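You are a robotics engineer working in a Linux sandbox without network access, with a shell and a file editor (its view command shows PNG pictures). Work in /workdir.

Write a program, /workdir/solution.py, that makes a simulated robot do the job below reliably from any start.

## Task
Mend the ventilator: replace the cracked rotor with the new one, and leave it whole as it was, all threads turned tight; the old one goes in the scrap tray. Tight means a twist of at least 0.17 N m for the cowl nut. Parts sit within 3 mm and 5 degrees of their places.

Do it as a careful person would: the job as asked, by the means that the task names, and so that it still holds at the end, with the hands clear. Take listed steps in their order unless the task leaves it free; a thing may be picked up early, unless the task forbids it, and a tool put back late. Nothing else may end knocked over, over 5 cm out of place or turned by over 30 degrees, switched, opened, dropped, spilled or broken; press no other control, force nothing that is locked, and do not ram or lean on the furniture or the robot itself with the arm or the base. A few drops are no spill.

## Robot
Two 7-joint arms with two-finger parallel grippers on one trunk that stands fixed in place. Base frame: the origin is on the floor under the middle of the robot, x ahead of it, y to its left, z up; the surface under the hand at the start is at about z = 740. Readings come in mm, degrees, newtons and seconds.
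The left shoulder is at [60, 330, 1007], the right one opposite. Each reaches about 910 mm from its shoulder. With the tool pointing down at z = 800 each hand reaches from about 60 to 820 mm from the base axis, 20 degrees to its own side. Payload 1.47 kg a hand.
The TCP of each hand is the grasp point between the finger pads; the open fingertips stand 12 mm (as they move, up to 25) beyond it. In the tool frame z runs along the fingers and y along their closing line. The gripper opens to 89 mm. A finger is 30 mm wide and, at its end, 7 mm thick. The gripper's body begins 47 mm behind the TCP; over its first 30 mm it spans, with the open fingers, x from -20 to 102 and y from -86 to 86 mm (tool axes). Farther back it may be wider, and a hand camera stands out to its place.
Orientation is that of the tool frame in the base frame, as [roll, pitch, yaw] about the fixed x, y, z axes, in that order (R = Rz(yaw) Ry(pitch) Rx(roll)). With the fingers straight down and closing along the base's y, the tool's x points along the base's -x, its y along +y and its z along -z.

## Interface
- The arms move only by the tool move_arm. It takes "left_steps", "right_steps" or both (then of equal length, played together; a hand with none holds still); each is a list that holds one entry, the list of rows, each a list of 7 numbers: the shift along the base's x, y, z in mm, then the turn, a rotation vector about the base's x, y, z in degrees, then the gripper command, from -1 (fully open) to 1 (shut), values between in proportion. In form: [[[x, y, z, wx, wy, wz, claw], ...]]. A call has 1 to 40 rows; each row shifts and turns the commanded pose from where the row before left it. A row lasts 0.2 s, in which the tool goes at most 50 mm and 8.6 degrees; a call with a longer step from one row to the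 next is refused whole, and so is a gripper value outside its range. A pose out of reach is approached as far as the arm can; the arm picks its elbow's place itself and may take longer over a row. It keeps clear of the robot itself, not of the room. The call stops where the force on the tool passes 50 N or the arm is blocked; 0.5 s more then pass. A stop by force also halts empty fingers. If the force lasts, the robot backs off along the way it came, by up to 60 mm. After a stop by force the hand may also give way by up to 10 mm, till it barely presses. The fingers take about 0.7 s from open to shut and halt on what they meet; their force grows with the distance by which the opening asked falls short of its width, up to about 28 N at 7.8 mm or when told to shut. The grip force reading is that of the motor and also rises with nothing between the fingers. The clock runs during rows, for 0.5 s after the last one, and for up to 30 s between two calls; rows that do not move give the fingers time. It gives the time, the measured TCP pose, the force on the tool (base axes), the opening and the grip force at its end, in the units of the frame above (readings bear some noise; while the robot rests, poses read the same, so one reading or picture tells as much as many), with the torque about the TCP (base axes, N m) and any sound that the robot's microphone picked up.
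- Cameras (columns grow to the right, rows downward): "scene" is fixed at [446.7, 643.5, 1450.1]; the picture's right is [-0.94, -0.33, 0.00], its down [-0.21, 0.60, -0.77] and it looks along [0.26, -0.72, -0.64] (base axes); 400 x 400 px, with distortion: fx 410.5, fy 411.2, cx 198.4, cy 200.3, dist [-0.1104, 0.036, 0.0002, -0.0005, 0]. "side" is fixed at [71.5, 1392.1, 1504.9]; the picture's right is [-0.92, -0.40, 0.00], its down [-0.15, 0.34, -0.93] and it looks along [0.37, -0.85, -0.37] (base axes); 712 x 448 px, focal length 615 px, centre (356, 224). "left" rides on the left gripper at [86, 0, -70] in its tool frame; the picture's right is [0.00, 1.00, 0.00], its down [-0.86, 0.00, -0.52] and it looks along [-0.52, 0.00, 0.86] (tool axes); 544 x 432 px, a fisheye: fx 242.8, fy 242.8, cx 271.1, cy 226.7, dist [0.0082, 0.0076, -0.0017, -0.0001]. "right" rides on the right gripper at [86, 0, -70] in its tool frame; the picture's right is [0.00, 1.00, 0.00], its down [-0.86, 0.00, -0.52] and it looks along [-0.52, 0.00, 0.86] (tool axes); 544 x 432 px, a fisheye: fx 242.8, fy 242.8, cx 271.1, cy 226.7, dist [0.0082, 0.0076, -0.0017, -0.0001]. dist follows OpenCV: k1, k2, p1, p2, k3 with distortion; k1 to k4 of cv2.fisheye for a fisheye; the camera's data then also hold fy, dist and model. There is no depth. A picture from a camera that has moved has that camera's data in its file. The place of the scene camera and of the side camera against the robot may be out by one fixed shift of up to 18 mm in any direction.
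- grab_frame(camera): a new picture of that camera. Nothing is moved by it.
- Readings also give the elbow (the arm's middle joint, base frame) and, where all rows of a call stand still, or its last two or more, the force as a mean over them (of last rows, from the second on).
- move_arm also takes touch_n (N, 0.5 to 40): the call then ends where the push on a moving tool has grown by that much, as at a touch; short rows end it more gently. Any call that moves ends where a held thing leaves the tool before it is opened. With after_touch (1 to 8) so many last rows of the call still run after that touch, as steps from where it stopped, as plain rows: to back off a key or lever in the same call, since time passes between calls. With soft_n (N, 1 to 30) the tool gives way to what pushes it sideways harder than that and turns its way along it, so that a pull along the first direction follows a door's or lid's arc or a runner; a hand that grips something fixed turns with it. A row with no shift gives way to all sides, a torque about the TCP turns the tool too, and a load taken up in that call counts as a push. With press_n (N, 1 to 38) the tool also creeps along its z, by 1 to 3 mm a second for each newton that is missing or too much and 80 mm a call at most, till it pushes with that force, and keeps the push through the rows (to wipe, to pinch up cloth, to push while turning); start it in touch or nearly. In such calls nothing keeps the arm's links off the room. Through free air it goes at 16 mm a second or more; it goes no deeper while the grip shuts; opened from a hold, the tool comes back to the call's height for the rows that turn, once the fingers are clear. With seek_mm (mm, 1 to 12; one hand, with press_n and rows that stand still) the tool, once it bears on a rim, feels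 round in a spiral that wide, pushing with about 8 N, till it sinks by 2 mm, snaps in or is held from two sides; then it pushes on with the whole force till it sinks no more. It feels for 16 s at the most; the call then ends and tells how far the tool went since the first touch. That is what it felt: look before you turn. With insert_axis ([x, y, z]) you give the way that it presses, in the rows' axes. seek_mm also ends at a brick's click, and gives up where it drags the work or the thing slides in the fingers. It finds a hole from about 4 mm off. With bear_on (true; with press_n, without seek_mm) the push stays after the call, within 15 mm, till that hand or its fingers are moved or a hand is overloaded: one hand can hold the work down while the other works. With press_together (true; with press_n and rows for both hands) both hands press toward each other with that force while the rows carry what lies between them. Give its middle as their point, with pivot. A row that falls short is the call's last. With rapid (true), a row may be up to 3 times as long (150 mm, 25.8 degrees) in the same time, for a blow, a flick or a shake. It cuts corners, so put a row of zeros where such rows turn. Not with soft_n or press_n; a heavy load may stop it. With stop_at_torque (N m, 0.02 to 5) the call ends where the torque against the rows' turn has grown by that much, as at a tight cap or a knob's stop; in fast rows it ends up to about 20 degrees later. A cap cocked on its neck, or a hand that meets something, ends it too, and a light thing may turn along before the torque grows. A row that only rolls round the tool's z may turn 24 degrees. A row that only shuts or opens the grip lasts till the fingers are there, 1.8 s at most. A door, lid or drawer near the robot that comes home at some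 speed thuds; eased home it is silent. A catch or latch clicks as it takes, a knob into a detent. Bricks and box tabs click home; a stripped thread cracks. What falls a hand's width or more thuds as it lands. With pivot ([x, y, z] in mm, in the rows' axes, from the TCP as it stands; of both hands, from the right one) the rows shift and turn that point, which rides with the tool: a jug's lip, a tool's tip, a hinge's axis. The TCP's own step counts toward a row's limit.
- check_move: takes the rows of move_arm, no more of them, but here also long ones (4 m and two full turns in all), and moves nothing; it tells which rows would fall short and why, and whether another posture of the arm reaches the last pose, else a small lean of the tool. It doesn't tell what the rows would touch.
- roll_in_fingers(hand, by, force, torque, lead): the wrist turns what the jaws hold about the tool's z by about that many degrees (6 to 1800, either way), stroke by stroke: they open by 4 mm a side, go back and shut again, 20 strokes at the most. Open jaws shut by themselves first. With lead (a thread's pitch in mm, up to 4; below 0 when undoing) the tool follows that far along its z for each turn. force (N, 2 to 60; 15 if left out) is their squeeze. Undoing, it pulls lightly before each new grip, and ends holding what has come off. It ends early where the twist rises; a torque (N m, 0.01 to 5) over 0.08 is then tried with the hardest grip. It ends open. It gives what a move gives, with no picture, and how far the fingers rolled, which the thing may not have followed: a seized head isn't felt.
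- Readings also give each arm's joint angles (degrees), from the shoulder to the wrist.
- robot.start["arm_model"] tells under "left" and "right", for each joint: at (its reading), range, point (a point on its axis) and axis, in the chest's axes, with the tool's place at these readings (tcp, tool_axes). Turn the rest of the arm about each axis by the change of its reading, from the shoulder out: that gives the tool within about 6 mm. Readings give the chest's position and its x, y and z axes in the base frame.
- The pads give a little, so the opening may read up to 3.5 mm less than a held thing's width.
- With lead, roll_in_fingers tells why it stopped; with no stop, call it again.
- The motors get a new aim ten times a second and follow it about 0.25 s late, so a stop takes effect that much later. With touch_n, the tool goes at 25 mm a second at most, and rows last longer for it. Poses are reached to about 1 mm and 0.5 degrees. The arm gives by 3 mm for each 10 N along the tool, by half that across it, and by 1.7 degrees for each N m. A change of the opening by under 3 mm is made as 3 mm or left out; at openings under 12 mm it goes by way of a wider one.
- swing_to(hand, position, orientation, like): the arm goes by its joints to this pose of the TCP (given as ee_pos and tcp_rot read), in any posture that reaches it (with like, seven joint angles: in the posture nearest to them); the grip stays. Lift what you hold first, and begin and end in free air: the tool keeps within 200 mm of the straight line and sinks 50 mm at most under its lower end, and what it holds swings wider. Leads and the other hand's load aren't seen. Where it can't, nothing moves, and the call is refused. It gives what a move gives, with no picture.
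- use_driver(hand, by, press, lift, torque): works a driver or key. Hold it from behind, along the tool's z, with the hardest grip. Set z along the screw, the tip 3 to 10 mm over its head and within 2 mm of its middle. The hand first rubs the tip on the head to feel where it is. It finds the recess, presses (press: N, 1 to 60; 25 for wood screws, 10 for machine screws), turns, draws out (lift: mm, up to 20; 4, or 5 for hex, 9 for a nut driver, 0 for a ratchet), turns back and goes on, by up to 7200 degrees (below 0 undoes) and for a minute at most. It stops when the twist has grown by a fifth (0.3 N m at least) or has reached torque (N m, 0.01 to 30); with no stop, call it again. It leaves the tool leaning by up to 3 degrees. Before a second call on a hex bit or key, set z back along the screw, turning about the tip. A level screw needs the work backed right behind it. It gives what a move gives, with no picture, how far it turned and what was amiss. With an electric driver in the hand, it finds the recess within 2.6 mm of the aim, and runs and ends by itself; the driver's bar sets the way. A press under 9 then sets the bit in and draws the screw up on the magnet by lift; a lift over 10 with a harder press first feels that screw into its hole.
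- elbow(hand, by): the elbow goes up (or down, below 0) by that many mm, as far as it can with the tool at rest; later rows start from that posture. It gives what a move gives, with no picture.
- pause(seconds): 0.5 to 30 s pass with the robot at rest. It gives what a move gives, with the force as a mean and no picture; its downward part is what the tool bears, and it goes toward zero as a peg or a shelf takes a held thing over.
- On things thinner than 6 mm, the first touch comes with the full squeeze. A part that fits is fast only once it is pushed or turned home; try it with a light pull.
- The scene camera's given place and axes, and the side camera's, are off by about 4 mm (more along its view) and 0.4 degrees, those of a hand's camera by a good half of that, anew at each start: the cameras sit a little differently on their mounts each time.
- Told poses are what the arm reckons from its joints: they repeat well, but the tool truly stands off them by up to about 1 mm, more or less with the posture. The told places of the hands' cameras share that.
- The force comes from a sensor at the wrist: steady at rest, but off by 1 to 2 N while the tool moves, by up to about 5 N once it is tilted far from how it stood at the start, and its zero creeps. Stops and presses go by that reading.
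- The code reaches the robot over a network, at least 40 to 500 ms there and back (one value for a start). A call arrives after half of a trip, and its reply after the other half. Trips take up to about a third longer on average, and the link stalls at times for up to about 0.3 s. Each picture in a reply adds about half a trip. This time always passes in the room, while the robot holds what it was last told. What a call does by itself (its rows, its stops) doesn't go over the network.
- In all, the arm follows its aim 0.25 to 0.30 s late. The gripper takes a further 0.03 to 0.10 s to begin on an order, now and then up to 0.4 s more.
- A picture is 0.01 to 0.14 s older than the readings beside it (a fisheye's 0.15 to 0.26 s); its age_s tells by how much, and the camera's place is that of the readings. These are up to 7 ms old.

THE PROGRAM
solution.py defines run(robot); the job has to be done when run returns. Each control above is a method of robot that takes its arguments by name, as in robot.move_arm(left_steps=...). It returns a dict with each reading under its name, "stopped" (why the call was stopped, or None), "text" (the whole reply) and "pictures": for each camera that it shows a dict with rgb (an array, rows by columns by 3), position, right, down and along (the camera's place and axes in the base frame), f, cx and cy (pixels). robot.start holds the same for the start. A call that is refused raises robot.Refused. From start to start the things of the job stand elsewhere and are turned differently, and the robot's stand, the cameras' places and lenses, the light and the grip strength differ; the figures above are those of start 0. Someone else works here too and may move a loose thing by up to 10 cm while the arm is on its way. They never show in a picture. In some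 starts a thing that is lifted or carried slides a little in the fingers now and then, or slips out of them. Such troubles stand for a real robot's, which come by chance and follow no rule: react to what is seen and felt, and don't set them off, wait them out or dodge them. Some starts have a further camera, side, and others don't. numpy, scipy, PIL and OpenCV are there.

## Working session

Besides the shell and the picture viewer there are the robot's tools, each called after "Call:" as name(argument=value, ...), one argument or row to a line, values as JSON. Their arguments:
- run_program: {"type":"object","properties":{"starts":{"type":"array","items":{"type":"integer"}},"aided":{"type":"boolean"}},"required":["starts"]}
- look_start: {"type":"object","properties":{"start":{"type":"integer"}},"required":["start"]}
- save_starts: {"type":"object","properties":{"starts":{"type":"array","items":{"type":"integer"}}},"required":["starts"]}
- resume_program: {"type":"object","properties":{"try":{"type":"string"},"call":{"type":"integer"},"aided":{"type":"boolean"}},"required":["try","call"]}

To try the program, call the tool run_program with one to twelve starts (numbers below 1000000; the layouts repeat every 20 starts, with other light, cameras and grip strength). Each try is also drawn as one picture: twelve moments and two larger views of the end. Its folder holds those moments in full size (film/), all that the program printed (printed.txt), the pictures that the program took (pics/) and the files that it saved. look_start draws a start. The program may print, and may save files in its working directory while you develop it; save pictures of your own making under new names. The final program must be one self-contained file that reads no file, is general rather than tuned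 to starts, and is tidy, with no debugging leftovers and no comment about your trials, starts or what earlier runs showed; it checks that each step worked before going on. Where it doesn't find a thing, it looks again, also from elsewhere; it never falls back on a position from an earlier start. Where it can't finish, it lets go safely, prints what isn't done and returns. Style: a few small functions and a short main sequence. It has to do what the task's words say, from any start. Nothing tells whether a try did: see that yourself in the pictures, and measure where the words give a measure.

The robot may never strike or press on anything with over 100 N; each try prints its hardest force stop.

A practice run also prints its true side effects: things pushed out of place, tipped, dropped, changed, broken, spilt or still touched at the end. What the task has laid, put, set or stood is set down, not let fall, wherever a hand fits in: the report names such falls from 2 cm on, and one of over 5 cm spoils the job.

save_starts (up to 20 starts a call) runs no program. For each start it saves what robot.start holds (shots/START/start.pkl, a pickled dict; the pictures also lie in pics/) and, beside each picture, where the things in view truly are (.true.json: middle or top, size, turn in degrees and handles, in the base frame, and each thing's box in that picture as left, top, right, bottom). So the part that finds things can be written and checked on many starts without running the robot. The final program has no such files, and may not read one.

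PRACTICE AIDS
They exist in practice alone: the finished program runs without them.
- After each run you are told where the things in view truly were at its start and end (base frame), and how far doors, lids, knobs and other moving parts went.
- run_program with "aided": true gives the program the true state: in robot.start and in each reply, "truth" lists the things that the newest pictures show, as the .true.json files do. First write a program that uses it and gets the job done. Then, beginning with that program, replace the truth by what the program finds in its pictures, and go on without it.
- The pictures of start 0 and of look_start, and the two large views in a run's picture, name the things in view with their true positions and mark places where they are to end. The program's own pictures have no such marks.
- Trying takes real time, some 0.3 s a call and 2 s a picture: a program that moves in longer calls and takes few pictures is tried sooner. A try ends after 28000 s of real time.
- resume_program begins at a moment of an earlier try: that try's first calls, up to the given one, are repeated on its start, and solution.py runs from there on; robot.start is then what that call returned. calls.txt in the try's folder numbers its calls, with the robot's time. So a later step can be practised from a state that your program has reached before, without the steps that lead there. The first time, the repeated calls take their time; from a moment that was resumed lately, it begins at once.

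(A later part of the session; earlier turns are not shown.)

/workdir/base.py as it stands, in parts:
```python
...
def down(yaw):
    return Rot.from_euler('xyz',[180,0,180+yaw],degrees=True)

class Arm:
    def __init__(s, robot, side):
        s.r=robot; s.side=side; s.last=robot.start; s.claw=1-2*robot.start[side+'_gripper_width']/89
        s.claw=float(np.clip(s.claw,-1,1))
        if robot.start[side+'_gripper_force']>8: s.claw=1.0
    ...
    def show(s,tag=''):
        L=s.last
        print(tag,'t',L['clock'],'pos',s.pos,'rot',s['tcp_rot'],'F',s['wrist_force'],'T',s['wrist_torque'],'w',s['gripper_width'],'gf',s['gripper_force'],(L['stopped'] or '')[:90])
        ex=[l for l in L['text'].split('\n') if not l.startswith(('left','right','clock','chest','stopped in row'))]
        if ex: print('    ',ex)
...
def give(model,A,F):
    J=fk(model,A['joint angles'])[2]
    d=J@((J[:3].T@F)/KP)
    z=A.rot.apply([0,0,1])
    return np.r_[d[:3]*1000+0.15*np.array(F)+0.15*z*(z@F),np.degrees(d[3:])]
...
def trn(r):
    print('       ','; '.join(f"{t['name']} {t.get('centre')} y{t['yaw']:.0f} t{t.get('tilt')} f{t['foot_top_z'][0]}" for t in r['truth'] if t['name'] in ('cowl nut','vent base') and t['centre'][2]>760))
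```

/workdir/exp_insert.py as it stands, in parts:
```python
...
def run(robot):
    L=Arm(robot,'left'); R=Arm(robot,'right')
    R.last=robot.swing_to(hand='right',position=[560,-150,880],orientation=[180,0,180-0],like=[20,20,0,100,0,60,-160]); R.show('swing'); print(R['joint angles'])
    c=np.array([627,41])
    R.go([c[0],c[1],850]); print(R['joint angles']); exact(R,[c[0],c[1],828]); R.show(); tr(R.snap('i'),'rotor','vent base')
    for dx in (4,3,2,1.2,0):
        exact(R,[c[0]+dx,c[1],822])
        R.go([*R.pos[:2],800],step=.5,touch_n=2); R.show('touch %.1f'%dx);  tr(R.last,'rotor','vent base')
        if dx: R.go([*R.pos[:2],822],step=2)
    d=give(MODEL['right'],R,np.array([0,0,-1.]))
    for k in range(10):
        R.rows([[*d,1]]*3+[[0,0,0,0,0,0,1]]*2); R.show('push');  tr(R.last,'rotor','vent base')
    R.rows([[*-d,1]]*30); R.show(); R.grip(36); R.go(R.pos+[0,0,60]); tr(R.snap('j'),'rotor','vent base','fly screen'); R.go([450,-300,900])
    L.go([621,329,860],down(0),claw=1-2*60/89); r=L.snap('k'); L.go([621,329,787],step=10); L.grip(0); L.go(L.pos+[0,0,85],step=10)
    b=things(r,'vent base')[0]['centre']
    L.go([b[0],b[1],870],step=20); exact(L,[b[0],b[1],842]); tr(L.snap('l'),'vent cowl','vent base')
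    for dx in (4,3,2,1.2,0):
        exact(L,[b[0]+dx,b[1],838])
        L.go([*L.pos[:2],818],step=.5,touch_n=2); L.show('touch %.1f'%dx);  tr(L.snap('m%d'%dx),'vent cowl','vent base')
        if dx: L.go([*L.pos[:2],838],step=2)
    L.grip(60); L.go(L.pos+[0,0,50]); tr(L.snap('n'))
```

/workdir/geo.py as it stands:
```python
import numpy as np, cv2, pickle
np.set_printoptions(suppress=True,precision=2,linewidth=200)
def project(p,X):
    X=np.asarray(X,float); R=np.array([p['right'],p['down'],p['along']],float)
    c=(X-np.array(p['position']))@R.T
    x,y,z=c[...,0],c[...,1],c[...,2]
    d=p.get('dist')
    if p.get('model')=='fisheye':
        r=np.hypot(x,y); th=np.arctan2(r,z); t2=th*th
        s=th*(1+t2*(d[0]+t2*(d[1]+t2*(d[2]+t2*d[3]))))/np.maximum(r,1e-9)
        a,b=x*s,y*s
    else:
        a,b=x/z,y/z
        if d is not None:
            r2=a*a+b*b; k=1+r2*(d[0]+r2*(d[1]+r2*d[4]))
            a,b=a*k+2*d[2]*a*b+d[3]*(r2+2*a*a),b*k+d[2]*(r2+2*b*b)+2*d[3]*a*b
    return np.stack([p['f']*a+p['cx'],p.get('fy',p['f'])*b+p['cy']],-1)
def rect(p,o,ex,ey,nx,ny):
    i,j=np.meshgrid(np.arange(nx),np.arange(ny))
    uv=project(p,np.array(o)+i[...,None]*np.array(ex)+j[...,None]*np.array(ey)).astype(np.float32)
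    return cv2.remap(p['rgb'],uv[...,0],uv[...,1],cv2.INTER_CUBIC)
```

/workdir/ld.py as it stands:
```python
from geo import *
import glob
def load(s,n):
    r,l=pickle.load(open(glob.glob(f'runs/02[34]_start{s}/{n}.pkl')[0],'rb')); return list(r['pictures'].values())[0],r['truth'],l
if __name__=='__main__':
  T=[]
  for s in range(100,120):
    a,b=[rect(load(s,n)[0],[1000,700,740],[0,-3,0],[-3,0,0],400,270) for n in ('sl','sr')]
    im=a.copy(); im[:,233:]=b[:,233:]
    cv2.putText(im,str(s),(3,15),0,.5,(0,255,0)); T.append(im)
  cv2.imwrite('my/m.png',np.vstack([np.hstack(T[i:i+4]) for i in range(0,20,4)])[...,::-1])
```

```bash
mkdir -p /workdir/dev && cd /workdir && cat > main.py <<'EOF'
"""Mend the ventilator: swap its cracked rotor for the new one.

The arm nearer the ventilator does the work. The ventilator stands loose, so the other arm holds
it down. Lengths are in mm, angles in degrees, forces in N, all in the base frame.
"""
from collections import namedtuple

import cv2
import numpy as np
from scipy import ndimage
from scipy.spatial.transform import Rotation

TABLE = 740.0
TRAY_FLOOR = TABLE + 4
FLANGE_TOP = TABLE + 6
ROTOR_SEAT = TABLE + 25
COWL_SEAT = TABLE + 36
SCREEN_TOP = TABLE + 51
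NUT_SEAT = TABLE + 56
STUD_TOP = TABLE + 63
CLEAR = TABLE + 86
STUD_RADIUS = 64
THREAD_PITCH = 1.0
TIGHT = 0.25
STROKE = 300
REACH = 685
FINGERTIPS = np.array([0, 0, 24.5])
UP = np.array([0, 0, 1.0])
EASY_POSTURE = [0, 0, 0, 115, 0, 68, -150]

# face: height of what is seen from above; width, tips: the grip and the fingertips' height in it;
# rings: (colour, inner radius, outer radius) as seen from above.
Part = namedtuple("Part", "name radius face width tips rings")
NUT = Part("cowl nut", 12, 10, 23.5, 3, [("dark", 0, 10), ("wood", 22, 30)])
COWL = Part("cowl", 82, 20, 41, 23, [("white", 0, 50), ("white", 50, 80), ("wood", 98, 110)])
NEW_ROTOR = Part("new rotor", 43, 10, 23.5, 14, [("blue", 0, 32), ("wood", 48, 58)])
OLD_ROTOR = Part("cracked rotor", 43, 10, 23.5, 14, [("tan", 0, 32), ("wood", 48, 58)])
SCRAPPED = OLD_ROTOR._replace(rings=[("tan", 0, 32), ("red", 46, 56)])
BASE = Part("base", 90, 6, 0, 0, [("white", 70, 86), ("dark", 52, 64), ("wood", 100, 112)])
TRAY = Part("scrap tray", 105, 30, 0, 0, [("red", 0, 62), ("wood", 112, 124)])


class Trouble(Exception):
    """A step did not go as it should."""


# ---------------------------------------------------------------- geometry

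def unit(angle):
    return np.stack([np.cos(np.radians(angle)), np.sin(np.radians(angle))], -1)


def bearing(vector):
    return np.degrees(np.arctan2(vector[1], vector[0]))


def wrap(angle, period=360):
    return (angle + period / 2) % period - period / 2


def length(vector):
    return np.linalg.norm(vector, axis=-1)


def at(xy, z):
    return np.array([xy[0], xy[1], z], float)


def tilt_towards(heading, lean):
    """The rotation vector (x, y) that swings downward fingers towards a heading."""
    return lean * unit(heading - 90)


def orientation(yaw, tilt=(0, 0)):
    """Fingers down, the camera towards the robot at yaw 0; then tilted."""
    upright = Rotation.from_euler("xyz", [180, 0, 180 + yaw], degrees=True)
    return Rotation.from_rotvec(at(tilt, 0), degrees=True) * upright


def search_pattern(spacing):
    """Offsets to try, nearest first."""
    return [np.zeros(2), *spacing * unit(np.array([0, 180, 60, 240, 120, 300]))]


# ---------------------------------------------------------------- seeing

def project(picture, points):
    """Pixels of points in a fisheye picture."""
    axes = np.array([picture["right"], picture["down"], picture["along"]])
    x, y, z = np.moveaxis((points - picture["position"]) @ axes.T, -1, 0)
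    off_axis = np.maximum(np.hypot(x, y), 1e-9)
    angle = np.arctan2(off_axis, z)
    scale = angle * np.polyval([*picture["dist"][::-1], 1], angle ** 2) / off_axis
    return (np.float32(picture["f"] * x * scale + picture["cx"]),
            np.float32(picture["fy"] * y * scale + picture["cy"]))


def sort_colours(rgb):
    """Masks of the job's colours, judged against the wood so that light and cast drop out."""
    red, green, blue = np.moveaxis(cv2.GaussianBlur(rgb, (0, 0), 1) + 3, -1, 0)
    warm, yellow = np.log(red / green), np.log(green / blue)
    woody = (warm > 0.18) & (warm < 0.8) & (yellow > 0.2) & (red > 35)
    if woody.mean() < 0.02:
        raise Trouble("the table is not in view")
    tint = (warm + yellow) / np.median((warm + yellow)[woody])
    hue = warm - 0.55 * yellow
    hue -= np.median(hue[woody])
    level = np.median(green[woody])
    light, cold = green / level, (blue - red) / level
    return {"wood": (abs(hue) < 0.08) & (tint > 0.55) & (light > 0.3),
            "white": (abs(tint) < 0.45) & (light > 1.2),
            "dark": (light < 1) & (abs(cold) < 0.22) & (green > 4),
            "tan": (hue < -0.13) & (tint > 0.4) & (light > 0.7),
            "blue": cold > 0.3,
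            "red": hue > 0.45}


class View:
    """A hand camera's picture, redrawn as a plan of the level z round a middle."""

    def __init__(self, picture, middle, z, half=(130, 130), cell=1.0):
        self.cell = cell
        axes = [np.arange(m - h, m + h, cell) for m, h in zip(middle, half)]
        self.xy = np.stack(np.meshgrid(*axes, indexing="ij"), -1)
        points = np.dstack([self.xy, np.full(self.xy.shape[:2], z)])
        self.rgb = cv2.remap(np.float32(picture["rgb"]), *project(picture, points), cv2.INTER_LINEAR)
        self.masks = sort_colours(self.rgb)

    def sample(self, layer, points):
        index = np.moveaxis((points - self.xy[0, 0]) / self.cell, -1, 0)
        return ndimage.map_coordinates(np.float32(layer), index, order=1)

    def likeness(self, part):
        """For each place, the share of the part's worst ring that has the right colour."""
        shares = []
        for colour, inner, outer in part.rings:
            span = np.arange(-(outer // self.cell), outer // self.cell + 1) * self.cell
            radius = np.hypot(*np.meshgrid(span, span))
            ring = np.float32((radius >= inner) & (radius <= outer))
            shares.append(cv2.filter2D(np.float32(self.masks[colour]), -1, ring / ring.sum()))
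        return np.min(shares, 0) + 0.1 * np.mean(shares, 0)

    def find(self, part, near=None):
        """Roughly where the part is, or None. Of several, the one nearest to near."""
        likeness = self.likeness(part)
        labels, count = ndimage.label(likeness > max(0.45, 0.75 * likeness.max()))
        peaks = ndimage.maximum_position(likeness, labels, range(1, count + 1)) if count else []
        rank = (lambda i: -likeness[i]) if near is None else (lambda i: length(self.xy[i] - near))
        return self.xy[min(peaks, key=rank)] if peaks else None

    def middle(self, part, rough):
        """The exact middle: of a white disc by its edge, else of the patch of colour."""
        colour = part.rings[0][0]
        for _ in range(3):
            if colour == "white":
                rough = self.fit_edge(rough, part.radius)
            else:
                patch = ndimage.binary_fill_holes(self.masks[colour])
                rough = self.xy[patch & (length(self.xy - rough) < part.radius + 5)].mean(0)
        return rough

    def fit_edge(self, middle, radius):
        rays, radii = unit(np.arange(0, 360, 2)), radius + np.arange(-10, 10, 0.1)
        profile = self.sample(self.rgb[..., 2], middle + rays[:, None] * radii[:, None])
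        edge = radii[ndimage.gaussian_filter1d(profile, 10, order=1).argmin(1)]
        terms, weight = np.c_[rays, np.ones(len(rays))], np.ones(len(rays))
        for _ in range(12):
            fit = np.linalg.lstsq(terms * weight[:, None], edge * weight, rcond=None)[0]
            weight = 1 / np.hypot(0.3, edge - terms @ fit)
        return middle + fit[:2]

    def mark_angle(self, middle, inner, outer, count):
        """The bearing of evenly spaced dark marks in a ring of a white disc."""
        angles, radii = np.arange(0, 360, 0.25), np.arange(inner, outer, 0.5)
        ring = self.sample(self.rgb[..., 2], middle + unit(angles)[:, None] * radii[:, None]).mean(1)
        shade = 1 - ring / ndimage.median_filter(ring, 241, mode="wrap")
        shade = ndimage.gaussian_filter1d(shade.reshape(count, -1).mean(0), 4, mode="wrap")
        offset = wrap(angles[:len(shade)] - angles[shade.argmax()], 360 / count)
        weight = np.maximum(shade - shade.max() / 3, 0) * (abs(offset) < 16)
        return angles[shade.argmax()] + np.average(offset, weights=weight)

    def share(self, colour, middle, radius):
        return self.masks[colour][length(self.xy - middle) < radius].mean()


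# ---------------------------------------------------------------- one arm

class Arm:
    """Moves are those of self.point: the fingertips, or the foot of the part in the hand."""

    def __init__(self, robot, readings, name):
        self.robot, self.readings, self.name = robot, readings, name
        self.side = 1 if name == "left" else -1
        self.model = robot.start["arm_model"][name]
        self.shoulder = np.array(self.model["point"][0][:2])
        self.opening = float(self.read("gripper_width"))
        self.point, self.load = FINGERTIPS, None
        self.camera_error = np.zeros(3)
        self.yaw = 0.0
        self.note({})
        self.tare()

    def read(self, key):
        return np.array(self.readings[f"{self.name}_{key}"], float)

    def note(self, reply, turned=0.0):
        """Take in a reply; the yaw is counted on through whole turns."""
        self.readings.update(reply)
        axis = np.cross(-UP, self.rotation.apply(UP))[:2]
        self.tilt = axis * np.degrees(np.arcsin(min(length(axis), 1))) / max(length(axis), 1e-9)
        upright = Rotation.from_rotvec(at(-self.tilt, 0), degrees=True) * self.rotation
        expected = self.yaw + turned / 2
        self.yaw = expected + wrap(bearing(upright.apply([-1, 0, 0])) - expected)

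    @property
    def rotation(self):
        return Rotation.from_euler("xyz", self.read("tcp_rot"), degrees=True)

    @property
    def place(self):
        return self.read("ee_pos") + self.rotation.apply(self.point)

    @property
    def push(self):
        return self.read("wrist_force")[2] - self.zero[0]

    @property
    def twist(self):
        return self.read("wrist_torque")[2] - self.zero[1]

    def tare(self):
        self.zero = self.read("wrist_force")[2], self.read("wrist_torque")[2]

    def reaches(self, xy, margin=0):
        return length(xy - self.shoulder) < REACH - margin

    def yaw_at(self, xy, wrist):
        """The yaw with the wrist that far (0 to 360) from its stop."""
        return bearing(xy[:2] - self.shoulder) + self.side * wrist

    def play(self, steps, rest=0, **options):
        """Run rows of six numbers. True if a touch or twist that was asked for ended them."""
        steps = np.vstack([np.reshape(steps, (-1, 6)), np.zeros((rest, 6))])
        steps = np.diff(np.cumsum(steps, 0).round(1), axis=0, prepend=0).round(1)
        claw = np.clip(1 - 2 * self.opening / 89, -1, 1)
        for first in range(0, len(steps), 40):
            rows = [[*map(float, row), float(claw)] for row in steps[first:first + 40]]
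            reply = self.robot.move_arm(**{f"{self.name}_steps": [rows]}, **options)
            self.note(reply, sum(row[5] for row in rows))
            if self.load and self.read("gripper_width") < self.load.width - 5:
                lost, self.load, self.point = self.load, None, FINGERTIPS
                raise Trouble(f"the {lost.name} slipped out of the fingers")
            if reply["stopped"]:
                if "asked" not in reply["stopped"]:
                    raise Trouble(reply["stopped"])
                return True
        return False

    def move(self, place, yaw=None, tilt=(0, 0), step=40, **options):
        yaw = self.yaw if yaw is None else yaw
        shift = place - orientation(yaw, tilt).apply(self.point) - self.read("ee_pos")
        turn = abs(yaw - self.yaw) + length(tilt - self.tilt)
        count = int(max(length(shift) / step, turn / 8)) + 1
        path = [orientation(self.yaw + t * (yaw - self.yaw), self.tilt + t * (tilt - self.tilt))
                for t in np.linspace(0, 1, count + 1)]
        return self.play([[*shift / count, *(b * a.inv()).as_rotvec(degrees=True)]
                          for a, b in zip(path, path[1:])], **options)

    def settle(self, place, yaw=None, within=0.35):
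        """Correct what a move has left over."""
        yaw = self.yaw if yaw is None else yaw
        for _ in range(5):
            miss = place - self.place
            if max(length(miss[:2]), abs(miss[2]) / 2, abs(yaw - self.yaw)) < within:
                break
            self.move(self.place + miss * (1 if length(miss) > 2 else 0.7), yaw, step=10)

    def rise(self, z):
        if self.place[2] < z - 2:
            self.move(at(self.place, z), tilt=self.tilt, step=20)

    def travel(self, place, yaw=None, **options):
        """Up, across and down."""
        self.rise(CLEAR)
        self.move(at(place, max(place[2], CLEAR)), yaw, **options)
        if place[2] < CLEAR:
            self.move(place, yaw, step=20)

    def roll(self, angle, rise=0.0, rate=23, **options):
        count = int(abs(angle) / rate) + 1
        return self.play([[0, 0, rise / count, 0, 0, angle / count]] * count, **options)

    def lower(self, z, step=1.0):
        """Go down towards z till something is felt twice at one height; gives the height reached."""
        for _ in range(6):
            before = self.place[2]
            count = int(abs(z - before) / step) + 1
            touched = self.play([[0, 0, (z - before) / count, 0, 0, 0]] * count, touch_n=2)
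            if not touched or before - self.place[2] < 0.5:
                break
        return self.place[2]

    def give(self):
        """The row that adds one newton straight down, given how the joints and the tool yield."""
        turn, origin, points, axes = Rotation.identity(), np.zeros(3), [], []
        changes = self.read("joint angles") - self.model["at"]
        for change, point, axis in zip(changes, self.model["point"], self.model["axis"]):
            points.append(origin + turn.apply(point))
            axes.append(turn.apply(axis))
            turn = turn * Rotation.from_rotvec(change * np.array(axis), degrees=True)
            origin = points[-1] - turn.apply(point)
        levers = np.cross(axes, origin + turn.apply(self.model["tcp"]) - points)
        bends = levers @ -UP / (1e6 * np.array([1.5, 1.5, 1, 1, 1, 0.8, 0.8]))
        fingers = self.rotation.apply(UP)
        return np.r_[bends @ levers - 0.15 * (UP + fingers * fingers[2]), np.degrees(bends @ axes)]

    def add_push(self, force):
        count = int(abs(force) / 3) + 1
        self.play([self.give() * force / count] * count, rest=2)

    def press(self, force):
        """Bring the downward push on what the hand touches to this force."""
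        for _ in range(3):
            if abs(force - self.push) < 1.5:
                break
            self.add_push(force - self.push)

    def is_fast(self):
        """Whether the thing in the fingers withstands a light pull."""
        self.add_push(-3.5 - self.push)
        return self.push < -1.5

    def grip(self, opening):
        if opening != self.opening:
            self.opening = opening
            self.play([], rest=2)

    def shut_on(self, part):
        self.tare()
        self.grip(0)
        if abs(self.read("gripper_width") - part.width) > 2.5:
            raise Trouble(f"the fingers missed the {part.name}")

    def take(self, part, foot):
        self.load, self.point = part, self.rotation.inv().apply(foot - self.read("ee_pos"))

    def let_go(self):
        self.load, self.point = None, FINGERTIPS
        if self.opening == 0 and self.read("gripper_width") > 3:
            self.grip(min(float(self.read("gripper_width")) + 14, 89))

    def picture(self):
        picture = dict(self.robot.grab_frame(camera=self.name)["pictures"][self.name])
        picture["position"] = picture["position"] - self.rotation.apply(self.camera_error)
        return picture

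    def look_down(self, xy, z):
        """A view with the camera straight above a place."""
        yaw = self.yaw_at(xy, 110)
        camera = orientation(yaw).apply(np.array([86, 0, -70]) - self.point)
        self.travel(at(xy, z + 260) - camera, yaw, rest=2)
        return View(self.picture(), xy, z)

    def stand_by(self, x=430, y=270):
        """Go up out of the way, to where the camera sees this side of the table."""
        place, yaw = np.array([x, self.side * y, TABLE + 300]), self.side * 20
        self.rise(CLEAR + 50)
        self.point, self.opening = FINGERTIPS, 0
        if length(self.tilt) > 20:
            self.move(place, self.yaw_at(place, self.side * (self.yaw - self.yaw_at(self.place, 0))))
        if length(self.place - place) > 5:
            self.move(place, yaw, tilt_towards(0, 13), rest=2)

    def ease_posture(self):
        """Take up the posture in which the wrist can make a nearly full turn."""
        if max(abs(self.read("joint angles") - EASY_POSTURE)[[0, 2, 4, 6]]) > 35:
            place, yaw = at(self.shoulder + [440, 0], TABLE + 280), self.side * 30
            self.move(place - FINGERTIPS)
            self.yaw = yaw
            self.note(self.robot.swing_to(hand=self.name, position=place.tolist(),
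                                          orientation=[180, 0, 180 + yaw], like=EASY_POSTURE))


# ---------------------------------------------------------------- the table and both arms

class Bench:
    """Both arms, the latest plan of the table, and what is known of the ventilator."""

    def __init__(self, robot):
        readings = dict(robot.start)
        self.arms = [Arm(robot, readings, name) for name in ("left", "right")]
        self.hand, self.helper = self.arms
        self.plan = self.room = None
        self.vent = self.stud_line = self.approach = None
        self.shifted, self.turned = np.zeros(2), 0.0
        self.last_seen = {}

    def survey(self, x=430, y=270):
        """Make a plan of the table, each half from the hand above it."""
        views = []
        for arm in self.arms:
            arm.stand_by(x, y)
            arm.ease_posture()
            arm.stand_by(x, y)
        for arm in self.arms:
            views.append(View(arm.picture(), (580, 0), TABLE + 10, half=(360, 750), cell=2.5))
        self.plan, right = views
        wood = self.plan.masks["wood"] | right.masks["wood"]
        for colour, mask in self.plan.masks.items():
            np.copyto(mask, right.masks[colour], where=self.plan.xy[..., 1] < 0)
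        wood = np.pad(ndimage.median_filter(wood, 5), 1)
        self.room = ndimage.distance_transform_edt(wood)[1:-1, 1:-1] * self.plan.cell

    def search(self, part, near=None):
        """Roughly where a part lies, if need be seen from other places."""
        for viewpoint in ((520, 170), (380, 400), (430, 270), None):
            found = self.plan.find(part, near)
            if found is not None:
                return found
            if viewpoint:
                self.survey(*viewpoint)
        raise Trouble(f"the {part.name} is nowhere to be seen")

    def locate(self, arm, part, xy, foot=TABLE):
        """Look at a part from straight above; gives its middle and the view."""
        for _ in range(4):
            view = arm.look_down(xy, foot + part.face)
            rough = view.find(part, xy)
            if rough is None:
                break
            aim, xy = xy, view.middle(part, rough)
            if length(xy - aim) < 12:
                return xy, view
        raise Trouble(f"the {part.name} is not where it was")

    def free_spot(self, part, near, arms, aside=True):
        """The nearest bare place for a part in reach of these arms, aside from the helper's way."""
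        xy = self.plan.xy
        usable = self.room > max(part.radius + 28, 60)
        for arm in arms:
            usable &= arm.reaches(xy, 25) & (length(xy - arm.shoulder) > 300)
        if aside:
            usable &= (xy - self.vent) @ unit(self.approach + 90 * self.hand.side) > part.radius + 90
        if not usable.any():
            raise Trouble(f"there is no room for the {part.name}")
        return xy[usable][length(xy[usable] - near).argmin()]

    def look_at_vent(self, covered=True, moved=True):
        """Measure the ventilator's middle and the line of its studs; gives the view."""
        part, foot = (COWL, COWL_SEAT) if covered else (BASE, TABLE)
        rough = self.search(part, self.vent) if moved else self.vent
        if self.vent is not None and length(rough - self.vent) < 45:
            rough = self.vent
        self.vent, view = self.locate(self.hand, part, rough, foot)
        ring, period = ((60, 72, 2), 180) if covered else ((76, 84, 4), 90)
        angle = view.mark_angle(self.vent, *ring) + (0 if covered else 45)
        known = angle if self.stud_line is None else self.stud_line
        self.stud_line = known + wrap(angle - known, period)
        return view

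    def stud(self, end):
        return self.vent + end * STUD_RADIUS * unit(self.stud_line)

    def hold_down(self, corner, spot, lean, wrist, opening):
        """Lay a corner of the helper's leaning fingers on a spot of the ventilator."""
        arm, back = self.helper, at(-unit(self.approach), 0)
        wrist += arm.side * (self.approach - arm.yaw_at(spot, 0))
        yaw, tilt = arm.yaw_at(spot, wrist % 360), tilt_towards(self.approach, lean)
        arm.opening = opening
        arm.move(arm.place)
        arm.roll(arm.yaw_at(arm.place, np.clip(wrist % 360, 20, 340)) - arm.yaw)
        arm.point = np.array(corner)
        arm.move(spot + 40 * back + 80 * UP, yaw, tilt)
        arm.move(spot + 14 * back + 9 * UP, yaw, tilt, step=15)
        arm.move(spot + 6 * UP, yaw, tilt, step=5, rest=2)
        arm.tare()
        if abs(arm.lower(spot[2] - 7) - spot[2]) > 4:
            raise Trouble("the helping hand did not find the ventilator")
        arm.press(15)

    def hold_flange(self):
        spot = at(self.vent - 85.5 * unit(self.approach), FLANGE_TOP)
        self.hold_down([0, -7 * self.helper.side, 23.5], spot, lean=50, wrist=270, opening=0)

    def hold_screen(self):
        spot = at(self.vent - 17 * unit(self.approach), SCREEN_TOP)
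        self.hold_down([15, 0, 12], spot, lean=62, wrist=0, opening=89)

    def release_hold(self):
        arm = self.helper
        if length(arm.tilt) > 20:
            back = at(-unit(self.approach), 0)
            if arm.push > 3:
                arm.press(0)
            arm.move(arm.place + 6 * UP, tilt=arm.tilt, step=3)
            arm.move(arm.place + 16 * back + 6 * UP, tilt=arm.tilt, step=8)
            arm.move(arm.place + 70 * back + 90 * UP, tilt=arm.tilt, step=25)

    def make_safe(self):
        """Take the forces off, put down what is carried and lift the hands."""
        for arm in self.arms:
            if length(arm.tilt) < 20 and abs(arm.push) > 4 and arm.place[2] < CLEAR:
                arm.press(0)
            if not arm.load and length(arm.tilt) < 20:
                arm.let_go()
        self.release_hold()
        for arm in self.arms:
            if arm.load:
                set_down(arm, self.free_spot(arm.load, arm.place[:2], [arm], aside=arm is self.hand))
            arm.rise(CLEAR)


# ---------------------------------------------------------------- handling

def reach_round(arm, part, foot, wrist):
    """Bring the open fingers down on both sides of a part."""
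    tips, yaw = foot + part.tips * UP, arm.yaw_at(foot, wrist)
    arm.opening = part.width + 17
    arm.travel(tips + 26 * UP, yaw)
    if arm.move(tips, yaw, step=5, touch_n=6):
        raise Trouble(f"the fingers met something over the {part.name}")
    arm.settle(tips, within=0.6)


def grasp(arm, part, foot):
    """Grip a loose part twice, crosswise, which draws it to the middle of the fingers."""
    reach_round(arm, part, foot, 35)
    arm.shut_on(part)
    first, across = arm.place, arm.rotation.apply([0, 1, 0])
    arm.let_go()
    arm.roll(90 * arm.side)
    arm.settle(at(first, foot[2] + part.tips), within=0.6)
    arm.shut_on(part)
    arm.take(part, at(arm.place + across * ((first - arm.place) @ across), foot[2]))


def set_down(arm, xy, z=TABLE):
    name = arm.load.name
    arm.travel(at(xy, z + 14), step=30)
    if not -5 < arm.lower(z - 8, step=2) - z < 9:
        raise Trouble(f"the {name} found no footing")
    arm.let_go()
    arm.rise(CLEAR)


def feel_home(arm, xy, yaw, above, seat, spacing):
    """Lower the part in the hand onto its pins, trying round about till it sinks to its seat."""
    arm.travel(at(xy, above + 4), yaw, step=30)
    for offset in search_pattern(spacing):
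        arm.settle(at(xy + offset, above), yaw)
        if arm.lower(seat - 4, step=0.7) < seat + 4:
            return
        arm.move(at(arm.place, above), step=3)
    raise Trouble(f"the {arm.load.name} does not go on")


def regrip_nut(arm, foot, way):
    """Open, wind the wrist back and grip again, for a stroke that way (1 undoes, -1 does up)."""
    arm.let_go()
    arm.roll(arm.yaw_at(foot, 180) - way * STROKE / 2 - arm.yaw)
    arm.settle(foot + NUT.tips * UP, within=0.8)
    arm.shut_on(NUT)


def start_thread(arm, stud):
    """Set the nut in the hand on a stud and turn it till the thread has taken."""
    yaw = arm.yaw_at(stud, 180) + STROKE / 2
    arm.travel(at(stud, CLEAR), step=30)
    for offset in search_pattern(1.8):
        arm.roll(yaw - arm.yaw)
        arm.settle(at(stud + offset, STUD_TOP + 5))
        if abs(arm.lower(STUD_TOP - 6, step=0.6) - STUD_TOP) > 4:
            break
        arm.tare()
        arm.add_push(3)
        jammed = arm.roll(-STROKE, -THREAD_PITCH, rate=15, stop_at_torque=0.15)
        if arm.is_fast() or jammed:
            arm.press(0)
            return arm.let_go()
        arm.move(at(arm.place, STUD_TOP + 5), step=3)
    raise Trouble("the nut does not take the thread")


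def tighten(bench):
    """Turn the gripped nut on in small steps; True once it has borne the full twist."""
    arm, twists = bench.hand, []
    bench.helper.press(15)
    while len(twists) < 16 and sum(twist > TIGHT for twist in twists) < 2:
        arm.roll(-2.5, rate=1.5, rest=1)
        twists.append(arm.twist)
    return sorted(twists)[-2] > 0.85 * TIGHT


# ---------------------------------------------------------------- the steps

def shift_vent(bench, shift, turn):
    """Slide and turn the closed ventilator on the table by its knob; gives where it then is."""
    arm = bench.hand
    grasp(arm, COWL, at(bench.vent, COWL_SEAT))
    arm.load = None
    place, yaw = arm.place, arm.yaw
    try:
        arm.move(place + at(shift, 0), yaw + turn, step=8, rest=2)
    finally:
        bench.vent = arm.place[:2]
        bench.stud_line += arm.yaw - yaw
        bench.shifted += bench.vent - place[:2]
        bench.turned += arm.yaw - yaw
    arm.let_go()
    return bench.vent


def line_up_vent(bench):
    """Bring the ventilator within reach, its studs square to the way the helper comes in."""
    if bench.vent is None and bench.search(COWL)[1] < -30:
        bench.helper, bench.hand = bench.arms
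    arm = bench.hand
    bench.look_at_vent()
    outward = bench.vent - arm.shoulder
    goal = arm.shoulder + outward * min(1, (REACH - STUD_RADIUS) / length(outward))
    swerves = np.arange(-36, 37, 3)
    headings = bearing(goal - bench.helper.shoulder) + swerves
    lanes = goal - unit(headings)[:, None] * np.arange(150, 200, 10)[:, None]
    things = bench.plan.masks["red"] | bench.plan.masks["blue"]
    room = ndimage.distance_transform_edt(~ndimage.binary_opening(things)) * bench.plan.cell
    room = np.minimum(bench.plan.sample(room, lanes).min(1), 45)
    bench.approach = headings[np.argmax(room - 0.3 * abs(swerves - 12 * bench.helper.side))]
    felt = shift_vent(bench, goal - bench.vent, wrap(bench.approach + 90 - bench.stud_line, 180))
    bench.look_at_vent(moved=False)
    if length(bench.vent - felt) > 9 or abs(wrap(bench.approach + 90 - bench.stud_line, 180)) > 8:
        raise Trouble("the ventilator did not follow the hand")
    arm.camera_error += arm.rotation.inv().apply(at(bench.vent - felt, 0))
    bench.vent = felt


def has_nut(bench, view, end):
    return view.share("dark", bench.stud(end), 13) > 0.4


def take_off_nut(bench, end):
    arm = bench.hand
    if not has_nut(bench, bench.look_at_vent(), end):
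        return
    spot = bench.free_spot(NUT, bench.vent - [150, 0], [arm])
    bench.hold_flange()
    bench.look_at_vent(moved=False)
    foot, lead = at(bench.stud(end), NUT_SEAT), THREAD_PITCH * STROKE / 360
    reach_round(arm, NUT, foot, 110)
    for stroke in range(12):
        regrip_nut(arm, foot + min(stroke, 6) * lead * UP, 1)
        arm.roll(STROKE, lead + 1.8, rest=2)
        if arm.push > -1.2 and not arm.is_fast():
            break
    else:
        raise Trouble("the nut does not come off")
    arm.take(NUT, arm.place - NUT.tips * UP)
    if arm.move(arm.place + 10 * UP, step=2, touch_n=4):
        arm.load = None
        raise Trouble("the nut still hangs on its stud")
    set_down(arm, spot)
    bench.release_hold()


def take_off_cowl(bench):
    arm = bench.hand
    bench.look_at_vent()
    spot = bench.free_spot(COWL, bench.vent, [arm])
    grasp(arm, COWL, at(bench.vent, COWL_SEAT))
    arm.move(arm.place + 16 * UP, step=2, rest=2)
    if arm.push < -3:
        arm.move(at(arm.place, COWL_SEAT), step=2)
        arm.load = None
        raise Trouble("the base comes up with the cowl")
    set_down(arm, spot)


def pull_old_rotor(bench):
    arm = bench.hand
    if bench.look_at_vent(covered=False).share("tan", bench.vent, 35) < 0.2:
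        return
    tray = bench.search(TRAY)
    if arm.reaches(tray):
        goal = at(bench.locate(arm, TRAY, tray)[0], TRAY_FLOOR)
    else:
        goal = at(bench.free_spot(OLD_ROTOR, (bench.vent + tray) / 2, bench.arms, aside=False), TABLE)
    foot = at(bench.vent, ROTOR_SEAT)
    wrist = arm.side * (bench.approach + 180 - arm.yaw_at(foot, 0)) % 360
    arm.travel(at(bench.vent, CLEAR + 100), arm.yaw_at(foot, wrist))
    bench.hold_screen()
    reach_round(arm, OLD_ROTOR, foot, wrist)
    arm.shut_on(OLD_ROTOR)
    start = arm.place[2]
    for _ in range(18):
        bench.helper.press(np.clip(8 - 1.25 * arm.push, 15, 38))
        arm.add_push(-3)
        if arm.place[2] > start + 4 and arm.push > -4:
            break
    else:
        raise Trouble("the cracked rotor does not come off")
    arm.take(OLD_ROTOR, arm.place - OLD_ROTOR.tips * UP)
    bench.release_hold()
    arm.move(at(foot, SCREEN_TOP + 5), step=4)
    set_down(arm, goal[:2], goal[2])


def pick_up(bench, arm, part, rough):
    xy, view = bench.locate(arm, part, rough)
    grasp(arm, part, at(xy, TABLE))
    return xy, view


def nearest_arm(bench, *places):
    return min(bench.arms, key=lambda arm: max(length(xy - arm.shoulder) for xy in places))


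def scrap_old_rotor(bench):
    if bench.plan.find(SCRAPPED) is not None:
        return
    rotor, tray = bench.search(OLD_ROTOR), bench.search(TRAY)
    arm = nearest_arm(bench, rotor, tray)
    tray = bench.locate(arm, TRAY, tray)[0]
    pick_up(bench, arm, OLD_ROTOR, rotor)
    set_down(arm, tray, TRAY_FLOOR)
    bench.locate(arm, SCRAPPED, tray, TRAY_FLOOR)


def fit_new_rotor(bench):
    arm = bench.hand
    rotor = bench.search(NEW_ROTOR)
    if not arm.reaches(rotor):
        spot = bench.free_spot(NEW_ROTOR, rotor, bench.arms, aside=False)
        pick_up(bench, bench.helper, NEW_ROTOR, rotor)
        set_down(bench.helper, spot)
        rotor = spot
    bench.helper.stand_by(400, 480)
    bench.look_at_vent(covered=False)
    pick_up(bench, arm, NEW_ROTOR, rotor)
    feel_home(arm, bench.vent, arm.yaw_at(bench.vent, 125), ROTOR_SEAT + 16, ROTOR_SEAT, 2)
    arm.tare()
    arm.load = None
    for force in range(8, 37, 4):
        arm.add_push(force - arm.push)
        if "snap" in arm.readings["text"]:
            break
    arm.press(0)
    arm.let_go()


def fit_cowl(bench):
    arm = bench.hand
    bench.look_at_vent(covered=False)
    xy, view = pick_up(bench, arm, COWL, bench.search(COWL))
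    yaw = arm.yaw + wrap(bench.stud_line - view.mark_angle(xy, 60, 68, 2), 180)
    feel_home(arm, bench.vent, yaw, COWL_SEAT + 15, COWL_SEAT, 1.2)
    arm.let_go()


def fit_nut(bench, end):
    arm = bench.hand
    fitted = has_nut(bench, bench.look_at_vent(), end)
    nut = None if fitted else bench.search(NUT, bench.vent)
    bench.hold_flange()
    bench.look_at_vent(moved=False)
    stud = bench.stud(end)
    if fitted:
        reach_round(arm, NUT, at(stud, NUT_SEAT), 110)
    else:
        pick_up(bench, arm, NUT, nut)
        start_thread(arm, stud)
    for stroke in range(12):
        bench.helper.press(15)
        regrip_nut(arm, at(stud, NUT_SEAT + 0.5), -1)
        rate = 7 if fitted or stroke > 4 else 22
        if arm.roll(20 - STROKE, -0.7, rate, stop_at_torque=0.12) and tighten(bench):
            break
    else:
        raise Trouble("the nut does not come tight")
    arm.let_go()
    arm.rise(CLEAR)
    bench.release_hold()


def put_vent_back(bench):
    bench.look_at_vent()
    shift_vent(bench, -bench.shifted, -bench.turned)


STEPS = [("line up the ventilator", line_up_vent),
         ("take off the first nut", take_off_nut, 1),
         ("take off the second nut", take_off_nut, -1),
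         ("take off the cowl", take_off_cowl),
         ("pull the cracked rotor", pull_old_rotor),
         ("put the cracked rotor in the scrap tray", scrap_old_rotor),
         ("fit the new rotor", fit_new_rotor),
         ("fit the cowl", fit_cowl),
         ("fit the first nut", fit_nut, -1),
         ("fit the second nut", fit_nut, 1),
         ("check that the first nut is still tight", fit_nut, -1),
         ("put the ventilator back as it stood", put_vent_back)]


def attempt(robot, bench, title, step, *arguments):
    """Do a step from a fresh look at the table, again if it goes wrong; True when it is done."""
    for _ in range(4):
        try:
            bench.make_safe()
            bench.survey()
            step(bench, *arguments)
            return True
        except (Trouble, robot.Refused) as trouble:
            print(f"Trying to {title}: {trouble}")
    return False


def run(robot):
    bench = Bench(robot)
    for number, step in enumerate(STEPS):
        if not attempt(robot, bench, *step):
            print("Not done:", "; ".join(title for title, *_ in STEPS[number:]))
            break
    attempt(robot, bench, "clear the hands", Bench.make_safe)
EOF
cat > t.py <<'EOF'
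from ld import *
import main as M, time
T=[]
col=dict(wood=(120,70,30),white=(255,255,255),dark=(0,160,0),tan=(255,255,0),blue=(0,0,255),red=(255,0,0))
def paint(v):
    im=np.zeros(v.xy.shape[:2]+(3,),np.uint8)
    for k,c in col.items(): im[v.masks[k]]=c
    return im[::-1,::-1]
if __name__=='__main__':
  for s in range(100,120):
    t0=time.time()
    V=[M.View(load(s,n)[0],(580,0),750,half=(360,750),cell=2.5) for n in ('sl','sr')]
    t={x['name']:x for n in ('sl','sr') for x in load(s,n)[1]}
    for c,m in V[0].masks.items(): np.copyto(m,V[1].masks[c],where=V[0].xy[...,1]<0)
    v=V[0]; out=[]
    for part,name in ((M.COWL,'vent cowl'),(M.NEW_ROTOR,'rotor'),(M.TRAY,'scrap tray'),(M.NUT,None),(M.OLD_ROTOR,None),(M.BASE,None),(M.SCRAPPED,None)):
        f=v.find(part); out.append('%s %.2f %s'%(part.name[:6],v.likeness(part).max(),'' if f is None else (f-t[name]['centre'][:2] if name else f).round()))
    p,tr,l=load(s,'v'); c=np.array(t['vent cowl']['centre'][:2]); w=M.View(p,c,796); m=w.middle(M.COWL,w.find(M.COWL,c))
    print(s,*out,m-c,'%.1f'%M.wrap(w.mark_angle(m,60,72,2)-t['vent cowl']['yaw'],180),'%.1f'%(time.time()-t0))
    T.append(cv2.resize(paint(v),None,fx=.66,fy=.66))
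  cv2.imwrite('my/m.png',np.vstack([np.hstack(T[i:i+4]) for i in range(0,20,4)])[...,::-1])
EOF
python3 t.py | sed 's/  */ /g'; cp t.py pv.py
```

```text
100 cowl 0.95 [ 2. -0.] new ro 0.91 [-1. -2.] scrap 0.83 [-2. 20.] cowl n 0.72 [685. 315.] cracke 0.57 [ 938. -602.] base 0.32 cracke 0.05 [-0.35 -0.23] 0.0 0.3
101 cowl 0.80 [10. -4.] new ro 0.91 [-0. -6.] scrap 0.88 [12. -2.] cowl n 0.73 [680. 310.] cracke 0.54 [ 905. -610.] base 0.41 cracke 0.05 [ 1.17 -0.24] 0.4 0.2
102 cowl 0.78 [10. -4.] new ro 0.96 [ 2. -5.] scrap 0.98 [8. 5.] cowl n 0.71 [690. 272.] cracke 0.56 [ 872. -610.] base 0.35 cracke 0.05 [ 2.35 -1.41] -0.2 0.2
103 cowl 0.89 [5. 5.] new ro 0.92 [-1. 3.] scrap 1.05 [ 3. 14.] cowl n 0.70 [ 690. -275.] cracke 0.55 [ 830. -558.] base 0.35 cracke 0.05 [ 0.41 -2.52] 0.2 0.2
104 cowl 0.78 [16. -6.] new ro 0.91 [ 8. -4.] scrap 1.09 [15. 0.] cowl n 0.71 [ 688. -320.] cracke 0.56 [ 670. -568.] base 0.43 cracke 0.05 [ 0.66 -0.43] 0.4 0.2
105 cowl 0.76 [3. 1.] new ro 0.69 [16. -2.] scrap 1.10 [15. 2.] cowl n 0.71 [ 688. -272.] cracke 0.50 [278. 520.] base 0.41 cracke 0.05 [-1.05 2.58] 0.2 0.2
106 cowl 0.72 [ 24. -16.] new ro 0.99 [ 7. -8.] scrap 1.10 [10. 7.] cowl n 0.73 [ 688. -308.] cracke 0.63 [875. 748.] base 0.33 cracke 0.05 [0.91 0.4 ] 0.2 0.2
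107 cowl 0.84 [7. 0.] new ro 0.90 [-2. 2.] scrap 1.10 [7. 2.] cowl n 0.70 [ 700. -288.] cracke 0.56 [ 810. -612.] base 0.34 cracke 0.05 [0.49 0.26] -0.3 0.2
108 cowl 0.93 [14. 1.] new ro 0.90 [ 4. -6.] scrap 1.10 [10. -2.] cowl n 0.72 [ 938. -508.] cracke 0.55 [ 840. -560.] base 0.44 cracke 0.05 [3.99 2.14] 0.3 0.2
109 cowl 0.69 [-14. 9.] new ro 0.94 [-5. -2.] scrap 1.07 [15. 5.] cowl n 0.73 [ 688. -268.] cracke 0.55 [ 852. -510.] base 0.38 cracke 0.05 [1.24 0.13] -0.0 0.2
110 cowl 0.84 [ 300. -200.] new ro 0.94 [-2. -8.] scrap 0.83 [ 0. 22.] cowl n 0.77 [ 938. -512.] cracke 0.56 [ 938. -608.] base 0.40 cracke 0.05 [-0.11 -0.55] 0.1 0.2
111 cowl 1.03 [3. 6.] new ro 0.93 [-6. -1.] scrap 1.05 [10. 8.] cowl n 0.72 [ 685. -320.] cracke 0.55 [ 782. -462.] base 0.34 cracke 0.05 [-2.29 2.25] 0.2 0.2
112 cowl 0.93 [0. 1.] new ro 0.89 [-4. -2.] scrap 0.84 [16. -1.] cowl n 0.72 [678. 308.] cracke 0.55 [ 928. -660.] base 0.35 cracke 0.05 [ 1.41 -0.1 ] 0.3 0.2
113 cowl 0.69 [ 56. -37.] new ro 0.76 [18. 2.] scrap 1.07 [15. 8.] cowl n 0.74 [ 690. -278.] cracke 0.54 [ 800. -510.] base 0.35 cracke 0.05 [ 0.74 -0.17] 0.0 0.3
114 cowl 0.83 [20. -6.] new ro 0.85 [-2. -2.] scrap 1.03 [5. 0.] cowl n 0.73 [ 938. -508.] cracke 0.57 [610. 748.] base 0.36 cracke 0.05 [1.98 3.74] 0.1 0.2
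115 cowl 0.87 [10. -4.] new ro 0.96 [-14. -4.] scrap 1.08 [7. 6.] cowl n 0.73 [ 678. -318.] cracke 0.54 [ 775. -562.] base 0.41 cracke 0.05 [-0.3 -1.04] -0.5 0.2
116 cowl 0.80 [ 9. -6.] new ro 0.88 [ 6. -3.] scrap 1.08 [12. 2.] cowl n 0.73 [682. 278.] cracke 0.55 [ 878. -558.] base 0.44 cracke 0.05 [-0.26 -2.08] -0.0 0.2
117 cowl 0.77 [24. -8.] new ro 0.91 [ 4. -4.] scrap 1.10 [ 9. -4.] cowl n 0.74 [695. 275.] cracke 0.55 [ 882. -665.] base 0.38 cracke 0.05 [1.56 0.15] 0.9 0.2
118 cowl 0.82 [4. 4.] new ro 0.85 [-3. -2.] scrap 0.99 [10. -5.] cowl n 0.67 [680. 310.] cracke 0.60 [275. 322.] base 0.37 cracke 0.05 [0.24 0.86] 0.3 0.2
119 cowl 0.76 [41. -5.] new ro 0.90 [ 0. -8.] scrap 0.89 [-10. 15.] cowl n 0.75 [ 938. -515.] cracke 0.60 [758. 748.] base 0.40 cracke 0.05 [1.51 5.15] -0.5 0.2
```

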